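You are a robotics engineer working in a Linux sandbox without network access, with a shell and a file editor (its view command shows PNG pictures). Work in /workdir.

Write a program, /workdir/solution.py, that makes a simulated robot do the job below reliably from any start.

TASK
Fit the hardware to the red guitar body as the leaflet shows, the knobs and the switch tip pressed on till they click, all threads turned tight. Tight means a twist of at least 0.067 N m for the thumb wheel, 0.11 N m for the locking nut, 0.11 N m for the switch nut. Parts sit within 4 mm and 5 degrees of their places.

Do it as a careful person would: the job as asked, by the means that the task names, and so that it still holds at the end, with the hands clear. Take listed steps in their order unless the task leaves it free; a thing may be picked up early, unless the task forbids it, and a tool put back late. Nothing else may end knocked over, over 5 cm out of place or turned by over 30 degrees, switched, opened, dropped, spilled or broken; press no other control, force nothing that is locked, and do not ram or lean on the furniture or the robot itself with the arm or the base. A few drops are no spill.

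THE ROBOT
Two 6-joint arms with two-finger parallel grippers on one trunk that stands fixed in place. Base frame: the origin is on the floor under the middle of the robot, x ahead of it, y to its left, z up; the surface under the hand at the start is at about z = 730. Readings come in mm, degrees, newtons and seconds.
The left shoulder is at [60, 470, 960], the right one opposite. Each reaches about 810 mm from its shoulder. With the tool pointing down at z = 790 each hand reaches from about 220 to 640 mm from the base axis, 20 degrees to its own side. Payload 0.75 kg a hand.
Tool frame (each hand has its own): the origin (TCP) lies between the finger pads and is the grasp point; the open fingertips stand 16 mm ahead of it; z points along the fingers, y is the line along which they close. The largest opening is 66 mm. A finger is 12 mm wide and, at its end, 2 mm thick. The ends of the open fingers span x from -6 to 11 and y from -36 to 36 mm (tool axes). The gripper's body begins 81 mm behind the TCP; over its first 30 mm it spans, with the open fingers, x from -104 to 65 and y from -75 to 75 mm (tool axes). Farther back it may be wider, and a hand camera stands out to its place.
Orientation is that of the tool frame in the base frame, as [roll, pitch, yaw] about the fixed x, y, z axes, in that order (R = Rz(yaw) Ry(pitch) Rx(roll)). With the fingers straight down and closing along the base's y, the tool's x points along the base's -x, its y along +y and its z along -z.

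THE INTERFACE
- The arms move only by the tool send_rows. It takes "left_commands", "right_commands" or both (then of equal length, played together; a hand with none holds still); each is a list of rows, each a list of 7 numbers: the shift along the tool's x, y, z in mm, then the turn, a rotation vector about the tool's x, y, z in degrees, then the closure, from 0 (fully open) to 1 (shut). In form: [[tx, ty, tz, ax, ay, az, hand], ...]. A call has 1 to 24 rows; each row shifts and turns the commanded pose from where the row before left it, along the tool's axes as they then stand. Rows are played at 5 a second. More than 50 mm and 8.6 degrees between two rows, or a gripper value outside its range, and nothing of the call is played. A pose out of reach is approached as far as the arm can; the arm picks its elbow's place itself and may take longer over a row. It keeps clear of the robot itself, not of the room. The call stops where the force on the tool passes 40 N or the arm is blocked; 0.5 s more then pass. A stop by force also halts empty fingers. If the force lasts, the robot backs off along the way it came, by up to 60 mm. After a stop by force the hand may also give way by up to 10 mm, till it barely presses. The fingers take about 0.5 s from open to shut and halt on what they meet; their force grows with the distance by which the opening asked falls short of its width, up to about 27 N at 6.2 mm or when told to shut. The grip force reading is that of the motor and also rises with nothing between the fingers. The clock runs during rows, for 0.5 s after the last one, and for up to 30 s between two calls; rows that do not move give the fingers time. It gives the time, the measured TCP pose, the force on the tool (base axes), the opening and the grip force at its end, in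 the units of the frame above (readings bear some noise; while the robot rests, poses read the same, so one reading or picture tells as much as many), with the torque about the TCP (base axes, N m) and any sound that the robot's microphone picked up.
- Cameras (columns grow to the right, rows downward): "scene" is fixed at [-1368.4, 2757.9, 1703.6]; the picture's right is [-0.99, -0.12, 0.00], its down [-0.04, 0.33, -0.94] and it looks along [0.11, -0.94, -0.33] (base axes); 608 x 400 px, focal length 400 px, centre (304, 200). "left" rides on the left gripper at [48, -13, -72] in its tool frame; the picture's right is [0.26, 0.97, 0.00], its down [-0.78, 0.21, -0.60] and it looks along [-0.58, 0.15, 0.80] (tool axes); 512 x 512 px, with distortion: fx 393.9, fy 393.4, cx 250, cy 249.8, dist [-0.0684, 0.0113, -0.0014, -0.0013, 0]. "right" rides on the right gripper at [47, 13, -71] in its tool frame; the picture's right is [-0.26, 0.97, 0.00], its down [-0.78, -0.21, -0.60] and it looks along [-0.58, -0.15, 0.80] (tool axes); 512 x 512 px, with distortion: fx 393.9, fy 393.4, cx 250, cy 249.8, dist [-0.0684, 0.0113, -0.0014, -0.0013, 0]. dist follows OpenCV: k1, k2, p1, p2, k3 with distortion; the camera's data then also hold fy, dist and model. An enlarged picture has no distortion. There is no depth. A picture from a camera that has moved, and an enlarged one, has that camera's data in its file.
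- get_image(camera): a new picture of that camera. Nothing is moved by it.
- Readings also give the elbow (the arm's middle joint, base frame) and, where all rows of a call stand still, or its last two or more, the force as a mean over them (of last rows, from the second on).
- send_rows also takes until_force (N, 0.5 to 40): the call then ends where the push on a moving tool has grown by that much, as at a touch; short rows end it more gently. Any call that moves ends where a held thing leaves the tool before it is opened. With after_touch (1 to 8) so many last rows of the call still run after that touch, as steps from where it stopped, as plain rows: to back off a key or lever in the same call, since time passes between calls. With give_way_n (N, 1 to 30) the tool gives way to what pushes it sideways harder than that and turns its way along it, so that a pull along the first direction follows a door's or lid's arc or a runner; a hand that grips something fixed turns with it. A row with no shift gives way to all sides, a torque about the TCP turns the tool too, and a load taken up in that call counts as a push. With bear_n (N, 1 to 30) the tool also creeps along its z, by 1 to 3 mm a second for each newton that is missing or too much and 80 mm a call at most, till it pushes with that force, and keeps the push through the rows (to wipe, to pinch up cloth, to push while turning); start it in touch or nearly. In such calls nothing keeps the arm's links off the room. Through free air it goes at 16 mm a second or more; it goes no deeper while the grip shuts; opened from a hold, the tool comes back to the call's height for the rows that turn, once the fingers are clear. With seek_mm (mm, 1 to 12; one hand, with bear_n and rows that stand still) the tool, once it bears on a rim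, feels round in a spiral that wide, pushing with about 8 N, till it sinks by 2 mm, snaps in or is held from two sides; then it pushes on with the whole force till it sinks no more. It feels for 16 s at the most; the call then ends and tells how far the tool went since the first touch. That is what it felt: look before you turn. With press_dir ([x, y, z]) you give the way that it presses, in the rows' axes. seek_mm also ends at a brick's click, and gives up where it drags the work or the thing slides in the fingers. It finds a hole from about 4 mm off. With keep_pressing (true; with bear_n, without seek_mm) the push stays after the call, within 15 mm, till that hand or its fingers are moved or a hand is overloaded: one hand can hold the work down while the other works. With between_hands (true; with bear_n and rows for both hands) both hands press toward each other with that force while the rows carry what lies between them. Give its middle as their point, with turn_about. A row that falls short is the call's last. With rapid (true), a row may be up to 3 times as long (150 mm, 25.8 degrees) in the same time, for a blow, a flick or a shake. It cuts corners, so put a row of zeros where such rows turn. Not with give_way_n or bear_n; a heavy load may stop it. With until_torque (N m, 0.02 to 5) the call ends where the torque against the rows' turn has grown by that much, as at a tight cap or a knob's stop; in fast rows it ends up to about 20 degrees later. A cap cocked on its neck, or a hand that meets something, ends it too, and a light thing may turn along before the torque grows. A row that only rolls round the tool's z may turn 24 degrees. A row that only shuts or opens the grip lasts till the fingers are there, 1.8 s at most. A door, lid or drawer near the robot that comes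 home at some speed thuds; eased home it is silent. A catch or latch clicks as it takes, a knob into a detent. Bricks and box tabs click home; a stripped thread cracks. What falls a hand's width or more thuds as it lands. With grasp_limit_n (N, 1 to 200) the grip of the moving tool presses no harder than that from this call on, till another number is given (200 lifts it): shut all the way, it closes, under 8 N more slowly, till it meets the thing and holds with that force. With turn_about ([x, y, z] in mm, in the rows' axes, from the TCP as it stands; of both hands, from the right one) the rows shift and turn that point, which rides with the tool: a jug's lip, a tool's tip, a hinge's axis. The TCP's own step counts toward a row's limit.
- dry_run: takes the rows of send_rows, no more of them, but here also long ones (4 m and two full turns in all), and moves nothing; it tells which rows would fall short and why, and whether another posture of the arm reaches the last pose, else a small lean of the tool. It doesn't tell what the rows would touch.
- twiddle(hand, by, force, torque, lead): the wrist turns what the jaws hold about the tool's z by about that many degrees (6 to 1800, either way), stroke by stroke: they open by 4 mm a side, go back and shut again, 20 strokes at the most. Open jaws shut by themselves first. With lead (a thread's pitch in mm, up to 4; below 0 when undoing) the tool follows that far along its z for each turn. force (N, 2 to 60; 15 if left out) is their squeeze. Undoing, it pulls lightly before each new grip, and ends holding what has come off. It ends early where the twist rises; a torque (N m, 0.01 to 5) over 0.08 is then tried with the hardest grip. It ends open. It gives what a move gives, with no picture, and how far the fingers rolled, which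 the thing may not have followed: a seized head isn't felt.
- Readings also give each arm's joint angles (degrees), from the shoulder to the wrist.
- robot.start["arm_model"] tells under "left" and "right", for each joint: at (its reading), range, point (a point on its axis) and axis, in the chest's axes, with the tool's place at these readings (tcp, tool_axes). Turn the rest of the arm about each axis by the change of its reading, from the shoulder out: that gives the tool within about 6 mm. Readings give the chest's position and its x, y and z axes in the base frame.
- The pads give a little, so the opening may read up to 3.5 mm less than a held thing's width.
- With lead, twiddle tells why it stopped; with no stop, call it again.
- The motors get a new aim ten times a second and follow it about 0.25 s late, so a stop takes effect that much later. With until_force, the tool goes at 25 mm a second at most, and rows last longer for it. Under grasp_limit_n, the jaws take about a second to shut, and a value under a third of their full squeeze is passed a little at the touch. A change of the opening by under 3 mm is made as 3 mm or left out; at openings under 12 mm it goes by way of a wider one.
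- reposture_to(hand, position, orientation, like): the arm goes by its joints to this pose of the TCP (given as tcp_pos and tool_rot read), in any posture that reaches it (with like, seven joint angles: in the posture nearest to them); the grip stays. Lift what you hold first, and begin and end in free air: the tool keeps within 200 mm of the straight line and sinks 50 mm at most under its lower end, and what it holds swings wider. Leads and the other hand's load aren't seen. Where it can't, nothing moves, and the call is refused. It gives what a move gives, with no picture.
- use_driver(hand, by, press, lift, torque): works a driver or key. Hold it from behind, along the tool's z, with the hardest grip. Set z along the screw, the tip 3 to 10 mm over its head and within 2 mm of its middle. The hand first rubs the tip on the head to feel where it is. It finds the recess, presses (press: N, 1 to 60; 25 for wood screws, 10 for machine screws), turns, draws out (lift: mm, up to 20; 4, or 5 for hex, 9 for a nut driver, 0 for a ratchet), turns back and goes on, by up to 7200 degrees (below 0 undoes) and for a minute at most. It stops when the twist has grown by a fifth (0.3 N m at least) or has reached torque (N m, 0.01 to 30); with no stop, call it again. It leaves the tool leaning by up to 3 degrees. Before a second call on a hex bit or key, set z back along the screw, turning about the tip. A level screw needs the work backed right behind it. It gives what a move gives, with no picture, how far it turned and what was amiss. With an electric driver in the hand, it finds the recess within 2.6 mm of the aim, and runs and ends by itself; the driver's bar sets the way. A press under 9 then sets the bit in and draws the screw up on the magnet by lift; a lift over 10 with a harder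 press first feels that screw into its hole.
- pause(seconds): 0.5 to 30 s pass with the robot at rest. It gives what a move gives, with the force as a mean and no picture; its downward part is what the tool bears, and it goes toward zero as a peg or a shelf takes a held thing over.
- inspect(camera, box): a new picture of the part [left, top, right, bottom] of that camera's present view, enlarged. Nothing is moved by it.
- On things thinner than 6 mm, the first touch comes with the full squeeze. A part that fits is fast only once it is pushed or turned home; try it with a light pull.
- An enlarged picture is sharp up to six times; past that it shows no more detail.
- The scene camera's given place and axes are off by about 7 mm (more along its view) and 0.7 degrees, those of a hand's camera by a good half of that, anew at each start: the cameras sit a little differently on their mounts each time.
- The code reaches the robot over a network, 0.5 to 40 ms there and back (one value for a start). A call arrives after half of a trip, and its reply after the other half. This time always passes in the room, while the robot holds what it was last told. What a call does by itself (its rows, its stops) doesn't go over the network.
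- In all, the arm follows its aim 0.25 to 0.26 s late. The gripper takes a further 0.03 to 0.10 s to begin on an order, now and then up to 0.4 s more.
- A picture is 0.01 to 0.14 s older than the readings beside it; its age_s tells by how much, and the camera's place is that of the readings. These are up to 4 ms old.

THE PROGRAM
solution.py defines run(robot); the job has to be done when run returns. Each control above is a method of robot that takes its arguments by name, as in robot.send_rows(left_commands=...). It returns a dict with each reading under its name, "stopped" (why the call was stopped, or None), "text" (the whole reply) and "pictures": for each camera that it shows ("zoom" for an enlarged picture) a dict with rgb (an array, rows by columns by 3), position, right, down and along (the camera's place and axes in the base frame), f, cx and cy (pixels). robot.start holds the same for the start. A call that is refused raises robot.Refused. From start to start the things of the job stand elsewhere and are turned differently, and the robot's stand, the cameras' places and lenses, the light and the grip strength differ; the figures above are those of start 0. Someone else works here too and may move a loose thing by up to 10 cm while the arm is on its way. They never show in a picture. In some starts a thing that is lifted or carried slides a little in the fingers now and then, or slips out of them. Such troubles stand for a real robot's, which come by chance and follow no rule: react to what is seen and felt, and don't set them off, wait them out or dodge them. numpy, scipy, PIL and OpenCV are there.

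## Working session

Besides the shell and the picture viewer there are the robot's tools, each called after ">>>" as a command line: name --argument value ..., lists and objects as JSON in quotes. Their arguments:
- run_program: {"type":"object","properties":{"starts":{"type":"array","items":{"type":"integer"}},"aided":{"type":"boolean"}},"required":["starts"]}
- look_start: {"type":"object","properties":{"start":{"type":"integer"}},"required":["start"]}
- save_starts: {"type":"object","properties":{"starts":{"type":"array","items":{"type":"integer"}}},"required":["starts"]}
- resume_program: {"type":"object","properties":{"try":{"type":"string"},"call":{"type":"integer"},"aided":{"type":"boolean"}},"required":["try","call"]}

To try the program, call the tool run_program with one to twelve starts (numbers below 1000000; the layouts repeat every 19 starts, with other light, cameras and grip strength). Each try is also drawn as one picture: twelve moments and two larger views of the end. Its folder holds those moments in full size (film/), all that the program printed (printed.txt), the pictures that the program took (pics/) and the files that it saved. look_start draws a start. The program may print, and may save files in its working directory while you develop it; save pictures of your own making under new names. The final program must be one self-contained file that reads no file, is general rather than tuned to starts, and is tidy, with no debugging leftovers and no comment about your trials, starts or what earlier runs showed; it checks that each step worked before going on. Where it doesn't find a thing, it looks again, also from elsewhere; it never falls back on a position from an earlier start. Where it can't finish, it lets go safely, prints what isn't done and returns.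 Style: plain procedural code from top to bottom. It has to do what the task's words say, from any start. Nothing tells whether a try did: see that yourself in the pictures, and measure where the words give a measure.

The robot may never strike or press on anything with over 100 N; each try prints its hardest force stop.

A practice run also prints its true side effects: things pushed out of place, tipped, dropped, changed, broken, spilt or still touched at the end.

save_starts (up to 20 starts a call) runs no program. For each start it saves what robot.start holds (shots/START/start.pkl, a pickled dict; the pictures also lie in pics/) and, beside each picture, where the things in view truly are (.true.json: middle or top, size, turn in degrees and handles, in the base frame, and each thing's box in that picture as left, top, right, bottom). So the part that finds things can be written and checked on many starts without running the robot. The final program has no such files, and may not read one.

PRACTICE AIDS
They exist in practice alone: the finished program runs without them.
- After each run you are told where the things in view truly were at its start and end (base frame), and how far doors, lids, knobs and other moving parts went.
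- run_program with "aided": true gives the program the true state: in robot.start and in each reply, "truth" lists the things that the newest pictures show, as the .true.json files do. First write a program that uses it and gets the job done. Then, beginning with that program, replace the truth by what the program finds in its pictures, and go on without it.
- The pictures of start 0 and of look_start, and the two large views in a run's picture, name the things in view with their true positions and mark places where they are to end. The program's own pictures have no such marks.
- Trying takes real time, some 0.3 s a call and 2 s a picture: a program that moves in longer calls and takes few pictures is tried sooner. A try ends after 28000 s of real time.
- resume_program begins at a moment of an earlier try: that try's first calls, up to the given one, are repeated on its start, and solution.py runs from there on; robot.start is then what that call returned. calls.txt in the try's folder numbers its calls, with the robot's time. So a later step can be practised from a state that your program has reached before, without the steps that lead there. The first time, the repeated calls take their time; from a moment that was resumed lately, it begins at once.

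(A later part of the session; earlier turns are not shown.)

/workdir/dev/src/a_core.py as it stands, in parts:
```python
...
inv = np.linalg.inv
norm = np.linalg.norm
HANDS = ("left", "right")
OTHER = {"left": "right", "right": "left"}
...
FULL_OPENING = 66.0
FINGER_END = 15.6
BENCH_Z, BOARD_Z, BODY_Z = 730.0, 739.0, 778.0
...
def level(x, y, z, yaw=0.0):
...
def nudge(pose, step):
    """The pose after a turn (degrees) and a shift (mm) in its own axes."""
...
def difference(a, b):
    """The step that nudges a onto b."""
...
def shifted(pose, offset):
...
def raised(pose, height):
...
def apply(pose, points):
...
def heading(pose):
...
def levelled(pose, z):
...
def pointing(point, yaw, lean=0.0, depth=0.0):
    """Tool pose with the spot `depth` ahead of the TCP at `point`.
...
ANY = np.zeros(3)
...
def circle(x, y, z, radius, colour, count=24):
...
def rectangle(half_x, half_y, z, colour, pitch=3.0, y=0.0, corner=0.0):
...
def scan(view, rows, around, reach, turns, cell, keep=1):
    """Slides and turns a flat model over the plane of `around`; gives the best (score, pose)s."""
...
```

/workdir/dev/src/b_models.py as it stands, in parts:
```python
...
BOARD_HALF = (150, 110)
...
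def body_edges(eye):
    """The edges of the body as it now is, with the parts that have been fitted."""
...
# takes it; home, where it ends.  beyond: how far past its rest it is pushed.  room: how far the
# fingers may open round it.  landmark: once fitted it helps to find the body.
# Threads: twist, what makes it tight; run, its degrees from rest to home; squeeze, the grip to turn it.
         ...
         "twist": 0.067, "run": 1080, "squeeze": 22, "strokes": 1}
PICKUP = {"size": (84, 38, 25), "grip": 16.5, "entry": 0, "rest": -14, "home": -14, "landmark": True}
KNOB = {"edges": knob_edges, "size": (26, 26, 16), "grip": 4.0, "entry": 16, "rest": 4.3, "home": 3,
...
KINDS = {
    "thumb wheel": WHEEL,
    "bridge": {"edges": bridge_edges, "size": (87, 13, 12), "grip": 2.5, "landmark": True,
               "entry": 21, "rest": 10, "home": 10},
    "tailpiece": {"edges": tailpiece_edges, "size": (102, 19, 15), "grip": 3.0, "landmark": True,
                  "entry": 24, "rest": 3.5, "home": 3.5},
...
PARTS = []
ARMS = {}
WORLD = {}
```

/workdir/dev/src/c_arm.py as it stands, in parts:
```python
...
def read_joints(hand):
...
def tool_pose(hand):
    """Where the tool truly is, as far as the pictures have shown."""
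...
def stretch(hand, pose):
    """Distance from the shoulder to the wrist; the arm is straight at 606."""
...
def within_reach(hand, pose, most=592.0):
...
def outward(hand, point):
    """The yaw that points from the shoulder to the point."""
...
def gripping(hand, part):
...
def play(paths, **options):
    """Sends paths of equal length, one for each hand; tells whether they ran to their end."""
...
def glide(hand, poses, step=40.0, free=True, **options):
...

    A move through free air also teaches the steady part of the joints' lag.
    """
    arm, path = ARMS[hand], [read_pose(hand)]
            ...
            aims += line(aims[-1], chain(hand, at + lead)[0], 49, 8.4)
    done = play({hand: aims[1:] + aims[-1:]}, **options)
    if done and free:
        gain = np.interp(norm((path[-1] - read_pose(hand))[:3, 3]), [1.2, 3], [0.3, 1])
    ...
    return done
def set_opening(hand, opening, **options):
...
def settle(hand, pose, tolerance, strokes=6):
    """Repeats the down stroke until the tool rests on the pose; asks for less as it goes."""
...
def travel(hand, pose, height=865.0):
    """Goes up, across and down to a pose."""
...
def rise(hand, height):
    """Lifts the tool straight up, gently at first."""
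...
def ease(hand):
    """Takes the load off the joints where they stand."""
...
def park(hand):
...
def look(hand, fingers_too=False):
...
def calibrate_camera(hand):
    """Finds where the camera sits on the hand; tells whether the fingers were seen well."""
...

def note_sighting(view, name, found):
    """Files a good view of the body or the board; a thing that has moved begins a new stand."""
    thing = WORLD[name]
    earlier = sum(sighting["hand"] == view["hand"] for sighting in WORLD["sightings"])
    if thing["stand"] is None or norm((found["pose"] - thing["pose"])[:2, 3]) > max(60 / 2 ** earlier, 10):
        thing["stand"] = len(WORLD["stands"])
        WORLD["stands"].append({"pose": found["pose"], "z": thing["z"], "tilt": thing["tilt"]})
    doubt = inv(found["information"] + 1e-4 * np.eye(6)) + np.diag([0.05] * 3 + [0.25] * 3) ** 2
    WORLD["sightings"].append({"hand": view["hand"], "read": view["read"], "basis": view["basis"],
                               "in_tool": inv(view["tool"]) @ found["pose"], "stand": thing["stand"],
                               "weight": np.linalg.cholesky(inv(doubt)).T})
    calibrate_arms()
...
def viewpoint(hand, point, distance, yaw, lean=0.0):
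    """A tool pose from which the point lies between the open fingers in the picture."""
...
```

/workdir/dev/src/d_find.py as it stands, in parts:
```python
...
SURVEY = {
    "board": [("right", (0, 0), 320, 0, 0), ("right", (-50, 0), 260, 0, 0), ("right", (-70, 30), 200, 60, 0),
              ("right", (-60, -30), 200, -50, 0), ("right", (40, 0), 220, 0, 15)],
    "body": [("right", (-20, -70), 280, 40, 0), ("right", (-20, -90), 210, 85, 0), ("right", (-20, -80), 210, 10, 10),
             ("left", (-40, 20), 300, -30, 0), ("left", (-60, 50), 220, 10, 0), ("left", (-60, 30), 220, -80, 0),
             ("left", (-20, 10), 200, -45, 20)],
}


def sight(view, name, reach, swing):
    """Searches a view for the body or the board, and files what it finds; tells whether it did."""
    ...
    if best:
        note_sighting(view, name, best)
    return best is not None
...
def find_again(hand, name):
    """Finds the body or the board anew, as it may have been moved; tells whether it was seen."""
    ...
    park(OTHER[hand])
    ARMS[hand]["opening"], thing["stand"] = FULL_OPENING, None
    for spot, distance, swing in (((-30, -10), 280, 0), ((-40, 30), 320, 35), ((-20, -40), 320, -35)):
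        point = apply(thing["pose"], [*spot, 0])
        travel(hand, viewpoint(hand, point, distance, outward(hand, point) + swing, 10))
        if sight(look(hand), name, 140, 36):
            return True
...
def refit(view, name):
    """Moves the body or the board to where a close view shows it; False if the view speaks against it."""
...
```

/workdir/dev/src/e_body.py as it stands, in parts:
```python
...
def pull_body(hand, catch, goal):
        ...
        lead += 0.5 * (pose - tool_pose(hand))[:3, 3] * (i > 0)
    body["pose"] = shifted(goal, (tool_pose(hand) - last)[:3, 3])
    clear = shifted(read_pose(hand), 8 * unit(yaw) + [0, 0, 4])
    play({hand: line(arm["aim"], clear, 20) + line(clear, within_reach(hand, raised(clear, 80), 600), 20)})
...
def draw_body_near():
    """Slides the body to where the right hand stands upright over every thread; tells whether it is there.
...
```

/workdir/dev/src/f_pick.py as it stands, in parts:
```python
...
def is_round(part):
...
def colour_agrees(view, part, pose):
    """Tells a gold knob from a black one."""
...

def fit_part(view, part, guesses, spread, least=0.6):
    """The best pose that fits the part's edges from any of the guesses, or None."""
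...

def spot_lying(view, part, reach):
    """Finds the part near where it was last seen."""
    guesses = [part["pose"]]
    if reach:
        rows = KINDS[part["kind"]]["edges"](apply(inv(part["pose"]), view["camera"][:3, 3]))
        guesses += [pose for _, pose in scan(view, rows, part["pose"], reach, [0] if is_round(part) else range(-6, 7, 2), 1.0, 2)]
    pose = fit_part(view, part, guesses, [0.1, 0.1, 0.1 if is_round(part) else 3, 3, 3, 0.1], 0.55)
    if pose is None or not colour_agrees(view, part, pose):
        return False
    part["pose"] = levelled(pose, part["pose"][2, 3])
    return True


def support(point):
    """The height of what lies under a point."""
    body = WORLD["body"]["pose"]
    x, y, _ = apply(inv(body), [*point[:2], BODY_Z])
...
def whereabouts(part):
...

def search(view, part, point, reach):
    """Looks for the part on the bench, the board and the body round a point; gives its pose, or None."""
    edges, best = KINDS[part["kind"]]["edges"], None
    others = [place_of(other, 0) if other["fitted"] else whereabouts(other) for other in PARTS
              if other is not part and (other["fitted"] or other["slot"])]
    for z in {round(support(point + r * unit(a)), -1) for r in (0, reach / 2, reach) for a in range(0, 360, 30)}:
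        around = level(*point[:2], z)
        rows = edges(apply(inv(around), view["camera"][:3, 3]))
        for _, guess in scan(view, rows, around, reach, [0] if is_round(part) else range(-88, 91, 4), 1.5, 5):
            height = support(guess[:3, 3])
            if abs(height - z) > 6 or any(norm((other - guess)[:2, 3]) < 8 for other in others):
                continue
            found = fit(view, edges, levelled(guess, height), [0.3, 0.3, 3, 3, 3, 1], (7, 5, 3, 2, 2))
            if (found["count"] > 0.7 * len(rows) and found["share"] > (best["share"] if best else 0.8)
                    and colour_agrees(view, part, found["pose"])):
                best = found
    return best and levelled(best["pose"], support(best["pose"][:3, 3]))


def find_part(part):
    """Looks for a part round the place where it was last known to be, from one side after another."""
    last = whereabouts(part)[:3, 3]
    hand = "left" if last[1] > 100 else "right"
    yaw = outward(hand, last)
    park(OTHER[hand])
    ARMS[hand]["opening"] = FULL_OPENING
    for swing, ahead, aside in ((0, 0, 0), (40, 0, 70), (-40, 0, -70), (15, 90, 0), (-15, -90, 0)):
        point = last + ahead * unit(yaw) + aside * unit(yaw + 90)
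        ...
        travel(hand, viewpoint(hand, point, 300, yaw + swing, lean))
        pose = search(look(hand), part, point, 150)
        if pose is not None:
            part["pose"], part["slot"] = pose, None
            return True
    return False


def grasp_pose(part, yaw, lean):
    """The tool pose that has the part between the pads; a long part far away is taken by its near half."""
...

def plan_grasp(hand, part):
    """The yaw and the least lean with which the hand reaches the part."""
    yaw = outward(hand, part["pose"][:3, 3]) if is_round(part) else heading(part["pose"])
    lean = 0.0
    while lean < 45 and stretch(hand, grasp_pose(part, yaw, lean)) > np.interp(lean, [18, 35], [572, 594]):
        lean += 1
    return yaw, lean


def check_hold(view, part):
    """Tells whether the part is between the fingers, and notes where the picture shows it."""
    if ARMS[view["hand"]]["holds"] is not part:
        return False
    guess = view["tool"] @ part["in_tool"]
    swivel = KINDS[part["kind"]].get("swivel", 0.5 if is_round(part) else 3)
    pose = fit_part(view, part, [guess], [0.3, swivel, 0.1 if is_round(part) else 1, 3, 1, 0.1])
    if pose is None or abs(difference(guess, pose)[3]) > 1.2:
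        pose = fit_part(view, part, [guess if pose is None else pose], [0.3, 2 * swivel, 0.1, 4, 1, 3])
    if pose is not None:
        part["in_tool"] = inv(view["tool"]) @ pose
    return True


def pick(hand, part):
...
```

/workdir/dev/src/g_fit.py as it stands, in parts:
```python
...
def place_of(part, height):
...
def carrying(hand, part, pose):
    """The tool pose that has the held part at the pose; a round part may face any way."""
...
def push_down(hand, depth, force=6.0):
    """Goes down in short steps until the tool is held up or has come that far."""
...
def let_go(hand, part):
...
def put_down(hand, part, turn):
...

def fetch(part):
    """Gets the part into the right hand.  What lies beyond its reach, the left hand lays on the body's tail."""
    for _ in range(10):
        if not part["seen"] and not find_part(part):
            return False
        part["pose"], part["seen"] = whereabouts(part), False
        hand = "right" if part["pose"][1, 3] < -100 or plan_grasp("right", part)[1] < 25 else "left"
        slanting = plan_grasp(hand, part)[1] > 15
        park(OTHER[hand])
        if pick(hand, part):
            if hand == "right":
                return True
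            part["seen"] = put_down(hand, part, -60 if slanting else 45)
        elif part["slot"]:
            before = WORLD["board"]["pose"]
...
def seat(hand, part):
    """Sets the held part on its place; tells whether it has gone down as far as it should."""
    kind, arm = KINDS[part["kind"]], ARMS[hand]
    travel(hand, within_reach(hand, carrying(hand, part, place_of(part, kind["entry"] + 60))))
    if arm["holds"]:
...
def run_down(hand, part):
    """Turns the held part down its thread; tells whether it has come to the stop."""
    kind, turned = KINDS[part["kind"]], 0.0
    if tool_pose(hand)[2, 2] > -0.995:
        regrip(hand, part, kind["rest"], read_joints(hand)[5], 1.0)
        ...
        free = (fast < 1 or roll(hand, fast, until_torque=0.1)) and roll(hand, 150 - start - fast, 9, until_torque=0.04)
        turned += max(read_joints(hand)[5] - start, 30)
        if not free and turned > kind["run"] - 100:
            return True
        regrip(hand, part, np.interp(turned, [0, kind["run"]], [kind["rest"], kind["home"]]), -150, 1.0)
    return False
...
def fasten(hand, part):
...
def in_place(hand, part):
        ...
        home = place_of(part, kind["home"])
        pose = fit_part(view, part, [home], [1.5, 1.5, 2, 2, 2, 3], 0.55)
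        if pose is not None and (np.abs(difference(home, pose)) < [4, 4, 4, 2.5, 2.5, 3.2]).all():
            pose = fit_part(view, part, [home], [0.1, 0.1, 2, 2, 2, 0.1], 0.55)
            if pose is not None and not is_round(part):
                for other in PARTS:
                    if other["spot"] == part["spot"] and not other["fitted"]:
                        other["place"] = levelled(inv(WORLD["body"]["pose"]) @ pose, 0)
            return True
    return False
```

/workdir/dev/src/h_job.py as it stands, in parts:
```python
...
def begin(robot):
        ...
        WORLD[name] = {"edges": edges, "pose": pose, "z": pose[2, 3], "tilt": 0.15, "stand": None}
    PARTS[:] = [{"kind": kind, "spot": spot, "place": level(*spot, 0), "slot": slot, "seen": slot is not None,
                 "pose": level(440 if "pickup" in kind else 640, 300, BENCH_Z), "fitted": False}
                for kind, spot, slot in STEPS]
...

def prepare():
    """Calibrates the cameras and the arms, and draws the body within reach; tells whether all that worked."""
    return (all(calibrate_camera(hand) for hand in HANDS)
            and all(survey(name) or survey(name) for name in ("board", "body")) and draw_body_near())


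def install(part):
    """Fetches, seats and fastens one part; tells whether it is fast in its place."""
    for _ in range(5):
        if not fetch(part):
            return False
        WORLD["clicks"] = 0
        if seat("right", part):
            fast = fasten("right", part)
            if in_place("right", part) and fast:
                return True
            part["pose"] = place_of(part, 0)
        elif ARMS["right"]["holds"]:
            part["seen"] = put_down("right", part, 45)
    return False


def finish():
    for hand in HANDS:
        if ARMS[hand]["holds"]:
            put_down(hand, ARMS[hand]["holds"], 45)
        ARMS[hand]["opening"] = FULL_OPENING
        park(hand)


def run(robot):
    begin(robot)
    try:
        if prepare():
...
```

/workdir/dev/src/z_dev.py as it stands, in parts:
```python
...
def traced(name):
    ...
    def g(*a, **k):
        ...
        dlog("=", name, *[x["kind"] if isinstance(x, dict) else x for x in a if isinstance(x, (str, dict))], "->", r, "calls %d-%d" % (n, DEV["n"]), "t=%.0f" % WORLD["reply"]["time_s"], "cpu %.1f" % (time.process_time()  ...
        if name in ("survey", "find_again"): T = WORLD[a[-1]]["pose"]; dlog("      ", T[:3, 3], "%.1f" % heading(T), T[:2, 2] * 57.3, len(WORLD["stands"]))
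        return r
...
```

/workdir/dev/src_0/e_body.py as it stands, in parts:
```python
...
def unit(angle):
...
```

```bash
cd /workdir/dev; cat > ed.py <<'EOF'
def sub(f,a,b,n=1):
    f='/workdir/dev/src/'+f; s=open(f).read(); assert s.count(a)>=1,(f,a); open(f,'w').write(s.replace(a,b) if n==0 else s.replace(a,b,n))
def fn(f,name,new):
    """replace a whole top-level function"""
    import re
    f='/workdir/dev/src/'+f; s=open(f).read(); m=re.search(r'^def %s\(.*?(?=\n\n\n|\Z)'%name,s,re.S|re.M); assert m,name
    tail='\n' if m.end()==len(s) else ''
    open(f,'w').write(s[:m.start()]+new.strip('\n')+tail+s[m.end():])
EOF
python3 - <<'EOF'
from ed import *
C,D,E,F,G,H,B='c_arm.py','d_find.py','e_body.py','f_pick.py','g_fit.py','h_job.py','b_models.py'
sub(C,'''    done = play({hand: aims[1:] + aims[-1:]}, **options)
''','''    done = play({hand: aims[1:] + aims[-1:]}, **options) and WORLD["reply"][hand + "_wrist_force"][2] < 9
''')
sub(C,'''    A move through free air also teaches the steady part of the joints' lag.
''','''    Tells whether it came through without being held up.  A move through free air also teaches
    the steady part of the joints' lag.
''')
sub(C,'def note_sighting(view, name, found):','def note_sighting(view, name, found, doubt):')
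sub(C,'''    """Files a good view of the body or the board; a thing that has moved begins a new stand."""''','''    """Files a good view of the body or the board; a thing that has moved beyond doubt begins a new stand."""''')
sub(C,'''    if thing["stand"] is None or norm((found["pose"] - thing["pose"])[:2, 3]) > max(60 / 2 ** earlier, 10):''',
'''    if thing["stand"] is None or norm(difference(thing["pose"], found["pose"])[2:5] * [2, 1, 1]) > max(80 / 2 ** earlier, doubt):''')
sub(C,'''    doubt = inv(found["information"] + 1e-4 * np.eye(6))''','''    scatter = inv(found["information"] + 1e-4 * np.eye(6))''')
sub(C,'inv(doubt)','inv(scatter)')
sub(D,'''("left", (-20, 10), 200, -45, 20)],
''','''("left", (-20, 10), 200, -45, 20)],
    "body near": [("right", (0, 0), 190, 30, 0), ("right", (-70, 40), 190, 75, 0), ("right", (-40, -90), 190, 45, 0),
                  ("left", (-30, 40), 210, -70, 0), ("left", (-30, 30), 230, -25, 10)],
''')
sub(D,'def sight(view, name, reach, swing):','def sight(view, name, reach, swing, doubt=12):')
sub(D,'note_sighting(view, name, best)','note_sighting(view, name, best, doubt)')
fn(D,'survey','''
def survey(name, round_name):
    """Looks at the body or the board from several sides, which also shows the arms' errors."""
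    seen = []
    for hand, spot, distance, yaw, lean in SURVEY[round_name]:
        if name == "body":
            park(OTHER[hand])
        travel(hand, viewpoint(hand, apply(WORLD[name]["pose"], [*spot, 0]), distance, yaw, lean))
        view = look(hand)
        if (seen and sight(view, name, 50, 9)) or sight(view, name, 150, 36):
            seen.append(hand)
    return all(seen.count(hand) >= 2 for hand, *_ in SURVEY[round_name])
''')
sub(D,'''    ARMS[hand]["opening"], thing["stand"] = FULL_OPENING, None
''','''    ARMS[hand]["opening"] = FULL_OPENING
''')
sub(D,'sight(look(hand), name, 140, 36)','sight(look(hand), name, 140, 36, 4)')
sub(E,'''    body["pose"] = shifted(goal, (tool_pose(hand) - last)[:3, 3])
''','''    body["pose"], body["stand"] = shifted(goal, (tool_pose(hand) - last)[:3, 3]), None
''')
fn(H,'prepare','''
def prepare():
    """Calibrates the cameras and the arms, and draws the body within reach; tells whether all that worked."""
    if not (all(calibrate_camera(hand) for hand in HANDS)
            and all(survey(name, name) or survey(name, name) for name in ("board", "body")) and draw_body_near()):
        return False
    survey("body", "body near")
    return True
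''')
sub(H,'''"slot": slot, "seen": slot is not None,
                 "pose": level(440 if "pickup" in kind else 640, 300, BENCH_Z), "fitted": False}''','''"holder": slot, "slot": slot,
                 "pose": level(440 if "pickup" in kind else 640, 300, BENCH_Z),
                 "seen": slot is not None, "fitted": False, "felt": []}''')
sub(B,'''"grip": 2.5, "landmark": True,''','''"grip": 2.5, "landmark": True, "play": 0.4,''')
sub(B,'''"grip": 3.0, "landmark": True,''','''"grip": 3.0, "landmark": True, "play": 0.4,''')
sub(B,'''"home": -14, "landmark": True}''','''"home": -14, "landmark": True, "play": 2}''')
sub(B,'''# fingers may open round it.  landmark: once fitted it helps to find the body.''','''# fingers may open round it.  landmark: once fitted it helps to find the body.  play: how far off
# the middle of its place it may come to lie.''')
sub(G,'''            if pose is not None and not is_round(part):
                for other in PARTS:
                    if other["spot"] == part["spot"] and not other["fitted"]:
                        other["place"] = levelled(inv(WORLD["body"]["pose"]) @ pose, 0)
''','''            if pose is not None and "play" in kind:
                step = np.clip(difference(home, pose), -kind["play"], kind["play"]) * [0, 0, 1, 1, 1, 0]
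                for other in PARTS:
                    if other["spot"] == part["spot"]:
                        other["place"] = nudge(other["place"], step)
''')

fn(F,'fit_part','''
def fit_part(view, part, guesses, spread):
    """The best fit of the part's edges from any of the guesses, and the share of them that match."""
    fits = [fit(view, KINDS[part["kind"]]["edges"], guess, spread, (9, 7, 5, 3, 2, 2)) for guess in guesses]
    best = max(fits, key=lambda found: found["share"] * found["count"])
    return best["pose"], best["share"] * (best["count"] > 12)
''')
fn(F,'spot_lying','''
def spot_lying(view, part, reach):
    """Finds the part near where it was last seen.  Its height is changed only where the picture asks for it."""
    guesses, turn = [part["pose"]], 0.1 if is_round(part) else 3
    if reach:
        rows = KINDS[part["kind"]]["edges"](apply(inv(part["pose"]), view["camera"][:3, 3]))
        guesses += [pose for _, pose in scan(view, rows, part["pose"], reach, [0] if is_round(part) else range(-6, 7, 2), 1.0, 2)]
    pose, share = fit_part(view, part, guesses, [0.1, 0.1, turn, 3, 3, 0.01])
    other, other_share = fit_part(view, part, guesses, [turn / 3, turn / 3, turn, 3, 3, 3])
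    if other_share > share + (0.15 if is_round(part) else 0.05):
        pose, share = other, other_share
    if share < 0.55 or not colour_agrees(view, part, pose):
        return False
    part["pose"] = levelled(pose, pose[2, 3])
    return True
''')
fn(F,'search','''
def search(view, part, point, reach):
    """Looks for the part on its holder, on its place and lying round a point; tells whether it was found."""
    kind, best = KINDS[part["kind"]], None
    others = [place_of(other, 0) if other["fitted"] else whereabouts(other) for other in PARTS
              if other is not part and (other["fitted"] or other["slot"])]
    guesses = [(place_of(part, kind["rest"]), None, 4)]
    if part["holder"]:
        guesses.append((WORLD["board"]["pose"] @ level(*part["holder"]), part["holder"], 1))
    for z in {round(support(point + r * unit(a)), -1) for r in (0, reach / 2, reach) for a in range(0, 360, 30)}:
        around = level(*point[:2], z)
        rows = kind["edges"](apply(inv(around), view["camera"][:3, 3]))
        for _, guess in scan(view, rows, around, reach, [0] if is_round(part) else range(-88, 91, 4), 1.5, 6):
            height = support(guess[:3, 3])
            if abs(height - z) < 6 and all(norm((other - guess)[:2, 3]) > 8 for other in others):
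                guesses.append((levelled(guess, height), None, 1))
    for guess, slot, doubt in guesses:
        found = fit(view, kind["edges"], guess, [0.3, 0.3, 0.1 if is_round(part) else 3, 3, 3, doubt], (7, 5, 3, 2, 2))
        share = found["share"] + 0.08 * (slot is not None and norm(difference(guess, found["pose"])[3:]) < 2.5)
        if (found["count"] > 0.7 * len(rows) and share > (best[0] if best else 0.8)
                and colour_agrees(view, part, found["pose"])):
            best = share, found["pose"], slot if share > found["share"] else None
    if best:
        part["pose"], part["slot"] = levelled(best[1], best[1][2, 3]), best[2]
    return best is not None
''')
sub(F,'''        pose = search(look(hand), part, point, 150)
        if pose is not None:
            part["pose"], part["slot"] = pose, None
            return True
''','''        if search(look(hand), part, point, 150):
            return True
''')
fn(F,'grasp_pose','''
def grasp_pose(part, yaw, lean, along):
    """The tool pose that has the part between the pads; a long part far away is taken by its near half."""
    kind = KINDS[part["kind"]]
    pad = 1.3 if "twist" in kind else 3.0
    grip = kind["grip"] if part["slot"] else max(kind["grip"], 0.3 if kind["size"][2] > 4 else -0.7)
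    middle = (max(grip, 0) + kind["size"][2]) / 2
    slant = np.radians(lean)
    depth = FINGER_END - (middle - grip - (8.3 - pad) * np.sin(slant)) / np.cos(slant)
    along = 0 if is_round(part) else along - 1.5 * max(lean - 25, 0)
    return pointing(apply(part["pose"], [along, 0, middle]), yaw, lean, depth) @ level(-pad, 0, 0)


def obstacles(part):
    """Points on all that is known to stand higher than what the part lies on."""
    eye = np.array([0, 0, 500.0])
    points = [apply(WORLD["body"]["pose"], body_edges(eye)[:, :3]), *part["felt"],
              apply(WORLD["board"]["pose"], rectangle(*BOARD_HALF, 0, ANY, 6)[:, :3])]
    for other in PARTS:
        if other["holder"] and other["holder"][2]:
            x, y, z = other["holder"]
            stub = circle(0, 0, z + 4, 4, ANY) if is_round(other) else rectangle(34, 18, z + 4, ANY)
            points.append(apply(WORLD["board"]["pose"] @ level(x, y, 0), stub[:, :3]))
        if other is not part and (other["fitted"] or other["seen"]):
            pose = place_of(other, KINDS[other["kind"]]["home"]) if other["fitted"] else whereabouts(other)
            x, y, z = KINDS[other["kind"]]["size"]
            top = circle(0, 0, z, x / 2, ANY) if is_round(other) else rectangle(x / 2, y / 2, z, ANY)
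            points.append(apply(pose, top[:, :3]))
    points = np.vstack(points)
    return points[points[:, 2] > part["pose"][2, 3] + 2]
''')
fn(F,'plan_grasp','''
def plan_grasp(hand, part):
    """Yaw, lean, shift along the part and opening with which the hand reaches it and keeps clear of its neighbours."""
    things, width, plans = obstacles(part), KINDS[part["kind"]]["size"][1], []
    for change in range(-80, 81, 20):
        yaw = outward(hand, part["pose"][:3, 3]) + change if is_round(part) else heading(part["pose"])
        lean, along = 0, change / 4
        while lean < 45 and stretch(hand, grasp_pose(part, yaw, lean, along)) > np.interp(lean, [18, 35], [572, 594]):
            lean += 1
        x, y, z = apply(inv(grasp_pose(part, yaw, lean, along)), things).T
        up = FINGER_END - z
        for room in (22, 14, 8):
            opening = min(width + room, FULL_OPENING)
            gaps = np.max([-up, -1.6 - 0.36 * up - x, x - 8.3 - 0.2 * up,
                           width / 2 - np.abs(y), np.abs(y) - opening / 2 - 2 - 0.44 * up], axis=0)
            merit = gaps.min(initial=3) - 0.02 * abs(change) + 0.06 * room - 0.04 * lean
            plans.append((merit, yaw, lean, along, opening))
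    return max(plans)[1:]
''')
fn(F,'check_hold','''
def check_hold(view, part):
    """Tells whether the part is between the fingers, and notes where the picture shows it."""
    if ARMS[view["hand"]]["holds"] is not part:
        return False
    guess = view["tool"] @ part["in_tool"]
    swivel = KINDS[part["kind"]].get("swivel", 0.5 if is_round(part) else 3)
    pose, share = fit_part(view, part, [guess], [0.3, swivel, 0.1 if is_round(part) else 1, 3, 1, 0.1])
    if share < 0.6 or abs(difference(guess, pose)[3]) > 1.2:
        pose, share = fit_part(view, part, [guess if share < 0.6 else pose], [0.3, 2 * swivel, 0.1, 4, 1, 3])
    if share > 0.6:
        part["in_tool"] = inv(view["tool"]) @ pose
    return True
''')
fn(F,'pick','''
def take_hold(hand, part):
    """Shuts the fingers on the part where it lies; tells whether they have it."""
    arm = ARMS[hand]
    yaw, lean, along, arm["opening"] = plan_grasp(hand, part)
    part["pose"] = level(*part["pose"][:3, 3], yaw)
    travel(hand, within_reach(hand, raised(grasp_pose(part, yaw, lean, along), 50)))
    for height, reach in ((7, 14), (0, 0), (None, 0)):
        view = look(hand)
        board_stands = not (part["slot"] and reach) or refit(view, "board")
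        if reach:
            part["pose"] = level(*whereabouts(part)[:3, 3], yaw)
        if not board_stands or not spot_lying(view, part, reach):
            rise(hand, 45)
            return False
        if height is not None:
            goal = raised(grasp_pose(part, heading(part["pose"]), lean, along), height)
            if not settle(hand, goal, 3.0 if height else 0.9) and (tool_pose(hand) - goal)[2, 3] > 2.5:
                tips = [(3.3, side * (arm["opening"] / 2 + 1), FINGER_END) for side in (-1, 1)]
                part["felt"].append(apply(tool_pose(hand), tips))
                rise(hand, 45)
                return False
    ease(hand)
    set_opening(hand, 0)
    part["in_tool"] = inv(view["tool"]) @ part["pose"]
    part["in_tool"][1, 3] = 0
    if not gripping(hand, part):
        let_go(hand, part)
        return False
    part["slot"], arm["holds"] = None, part
    return True


def pick(hand, part):
    """Takes the part up from where it lies; tells whether the hand has it."""
    if not take_hold(hand, part):
        return False
    rise(hand, 35)
    return check_hold(look(hand), part)
''')
sub(G,'''        pose = fit_part(view, part, [home], [1.5, 1.5, 2, 2, 2, 3], 0.55)
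        if pose is not None and (np.abs''','''        pose, share = fit_part(view, part, [home], [1.5, 1.5, 2, 2, 2, 3])
        if share > 0.55 and (np.abs''')
sub(G,'''            pose = fit_part(view, part, [home], [0.1, 0.1, 2, 2, 2, 0.1], 0.55)
            if pose is not None and "play" in kind:''','''            pose, share = fit_part(view, part, [home], [0.1, 0.1, 2, 2, 2, 0.1])
            if share > 0.55 and "play" in kind:''')
sub('z_dev.py','T = WORLD[a[-1]]["pose"]','T = WORLD[a[-1].split()[0]]["pose"]')
EOF
cat > x0.py <<'EOF'
EOF
./build.sh x0.py; grep -n "=.*run_down\|until_torque" ../runs/044_start9/dev.txt | sed -n '1,26p' | cut -c1-150
```

```text
165:#92 164s  {'until_torque': 0.1} r [371.5, -28.0, 798.5] F[-5.3, -8.1, 10.9] Mz0.05 o17.3/32.8  
166:#93 165s  {'until_torque': 0.04} r [371.5, -27.9, 798.5] F[-6.0, -8.0, 11.8] Mz0.06 o17.3/33.1  
171:#98 174s  {'until_torque': 0.1} r [371.3, -27.5, 798.2] F[-2.7, -4.4, 0.2] Mz0.02 o17.3/17.3  
172:#99 175s  {'until_torque': 0.04} r [371.3, -27.5, 798.2] F[-4.7, -4.3, 0.1] Mz0.08 o17.3/17.0  
177:#104 185s  {'until_torque': 0.1} r [371.3, -27.5, 798.6] F[-4.5, -5.8, 0.0] Mz0.05 o17.9/18.2  
178:#105 185s  {'until_torque': 0.04} r [371.3, -27.6, 798.5] F[1.3, 2.2, -0.2] Mz-0.01 o17.6/17.8  
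183:#110 196s  {'until_torque': 0.1} r [371.4, -27.8, 798.5] F[0.4, -0.7, 0.8] Mz0.02 o18.2/18.8  
184:#111 200s  {'until_torque': 0.04} r [371.3, -27.7, 798.3] F[-3.1, -1.7, -0.3] Mz0.03 o18.2/18.6  
189:#116 207s  {'until_torque': 0.04} r [371.6, -27.7, 798.7] F[1.7, 2.9, 1.0] Mz0.03 o17.6/18.5 stopped in row 4 (right hand): the torque grew by the
190:= run_down right thumb wheel -> True calls 91-116 t=207 cpu 0.1
198:#124 218s  {'until_torque': 0.067} r [372.0, -24.7, 798.1] F[-1.2, -2.0, -0.1] Mz-0.08 o17.6/18.7 stopped in row 5 (right hand): the torque grew b
260:#160 266s  {'until_torque': 0.1} r [297.6, -30.4, 796.7] F[-4.4, -6.5, 10.7] Mz0.02 o17.3/32.9  
261:#161 267s  {'until_torque': 0.04} r [297.6, -30.4, 796.6] F[-4.0, -7.2, 11.7] Mz-0.06 o17.3/33.2  
266:#166 277s  {'until_torque': 0.1} r [297.4, -29.2, 796.2] F[3.0, 5.6, 0.0] Mz-0.03 o17.3/19.1  
267:#167 278s  {'until_torque': 0.04} r [297.4, -29.2, 796.2] F[2.9, 5.7, -0.1] Mz0.03 o17.3/19.2  
274:#174 290s  {'until_torque': 0.1} r [297.3, -31.7, 797.9] F[0.0, 1.1, 0.7] Mz0.02 o17.6/18.5  
275:#175 291s  {'until_torque': 0.04} r [297.3, -31.7, 797.9] F[1.2, 3.4, 0.0] Mz0.02 o17.6/18.6  
280:#180 302s  {'until_torque': 0.1} r [298.6, -30.3, 798.9] F[2.7, 4.5, 0.6] Mz-0.01 o17.6/18.6  
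281:#181 305s  {'until_torque': 0.04} r [297.3, -31.1, 798.7] F[0.1, 0.6, 0.0] Mz0.0 o17.6/18.6  
288:#188 319s  {'until_torque': 0.04} r [296.4, -28.5, 796.8] F[2.4, 3.2, -0.2] Mz-0.14 o17.6/17.3 stopped in row 11 (right hand): the torque grew by 
289:= run_down right thumb wheel -> True calls 159-188 t=319 cpu 0.1
297:#196 329s  {'until_torque': 0.067} r [297.7, -25.5, 796.2] F[1.0, 5.2, 1.9] Mz-0.13 o17.6/19.5 stopped in row 3 (right hand): the torque grew by t
655:#393 634s  {'until_torque': 0.1} r [373.8, 17.1, 819.3] F[-2.9, -4.8, 11.6] Mz-0.01 o16.0/32.9  
656:#394 635s  {'until_torque': 0.04} r [373.8, 17.1, 819.3] F[-3.4, -5.8, 11.5] Mz0.03 o15.7/33.1  
664:#402 652s  {'until_torque': 0.1} r [373.6, 19.4, 822.4] F[-5.5, -8.7, -0.3] Mz0.07 o16.0/32.5  
665:#403 652s  {'until_torque': 0.04} r [373.6, 19.4, 822.4] F[-6.5, -11.1, -0.1] Mz0.05 o16.0/32.7  
```

```bash
cd /workdir/dev; python3 - <<'EOF'
from ed import *
C,D,E,F,G,H,B='c_arm.py','d_find.py','e_body.py','f_pick.py','g_fit.py','h_job.py','b_models.py'
sub(F,'def take_hold(hand, part):','def take_hold(hand, part, squeeze=200):')
sub(F,'''    ease(hand)
    set_opening(hand, 0)
    part["in_tool"]''','''    ease(hand)
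    set_opening(hand, 0, grasp_limit_n=squeeze)
    part["in_tool"]''')
fn(G,'fetch','''
def fetch(part):
    """Tells whether the right hand has got the part.  What lies beyond its reach, the left hand lays on the body's tail."""
    hand = "right" if part["pose"][1, 3] < -100 or plan_grasp("right", part)[1] < 25 else "left"
    slanting = plan_grasp(hand, part)[1] > 15
    park(OTHER[hand])
    if pick(hand, part):
        if hand == "right":
            return True
        part["seen"] = put_down(hand, part, -60 if slanting else 45)
    elif part["slot"]:
        find_again("right", "board")
    return False
''')
sub(G,'''    kind, turned = KINDS[part["kind"]], 0.0
''','''    kind, turned, stalls = KINDS[part["kind"]], 0.0, 0
''')
sub(G,'''        turned += max(read_joints(hand)[5] - start, 30)
        if not free and turned > kind["run"] - 100:
''','''        turned += max(read_joints(hand)[5] - start, 30)
        stalls = 0 if free or read_joints(hand)[5] - start > 90 else stalls + 1
        if not free and (turned > kind["run"] - 100 or stalls > 3):
''')
fn(H,'install','''
def install(part):
    """Fetches, seats and fastens one part; tells whether it is fast in its place.

    After any mishap it looks where the part is and goes on from there.
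    """
    kind, tried = KINDS[part["kind"]], False
    for _ in range(14):
        if not part["seen"] and not find_part(part):
            return False
        part["pose"], part["seen"] = whereabouts(part), False
        x, y, z = (inv(place_of(part, 0)) @ part["pose"])[:3, 3]
        if ("twist" in kind or "clicks" in kind) and np.hypot(x, y) < 3 and z < (kind["entry"] + kind["rest"]) / 2:
            seated = take_hold("right", part, kind.get("squeeze", 200))
            if seated:
                push_down("right", 3)
        else:
            WORLD["clicks"], tried = 0, False
            seated = fetch(part) and seat("right", part)
        if seated:
            if fasten("right", part) and (in_place("right", part) or tried):
                return True
            part["pose"], tried = place_of(part, 0), True
        elif ARMS["right"]["holds"]:
            part["seen"] = put_down("right", part, 45)
    return False
''')
sub(G,'''    kind, arm = KINDS[part["kind"]], ARMS[hand]
    travel(hand, within_reach(hand, carrying(hand, part, place_of(part, kind["entry"] + 60))))''','''    kind, arm, WORLD["clicks"] = KINDS[part["kind"]], ARMS[hand], 0
    travel(hand, within_reach(hand, carrying(hand, part, place_of(part, kind["entry"] + 60))))''')
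sub(H,'''            WORLD["clicks"], tried = 0, False
            seated = fetch(part) and seat("right", part)''','''            seated, tried = fetch(part) and seat("right", part), False''')
sub(H,'''    kind, tried = KINDS[part["kind"]], False
''','''    kind, tried, WORLD["clicks"] = KINDS[part["kind"]], False, 0
''')
EOF
./build.sh x0.py
```

```text
(no output)
```

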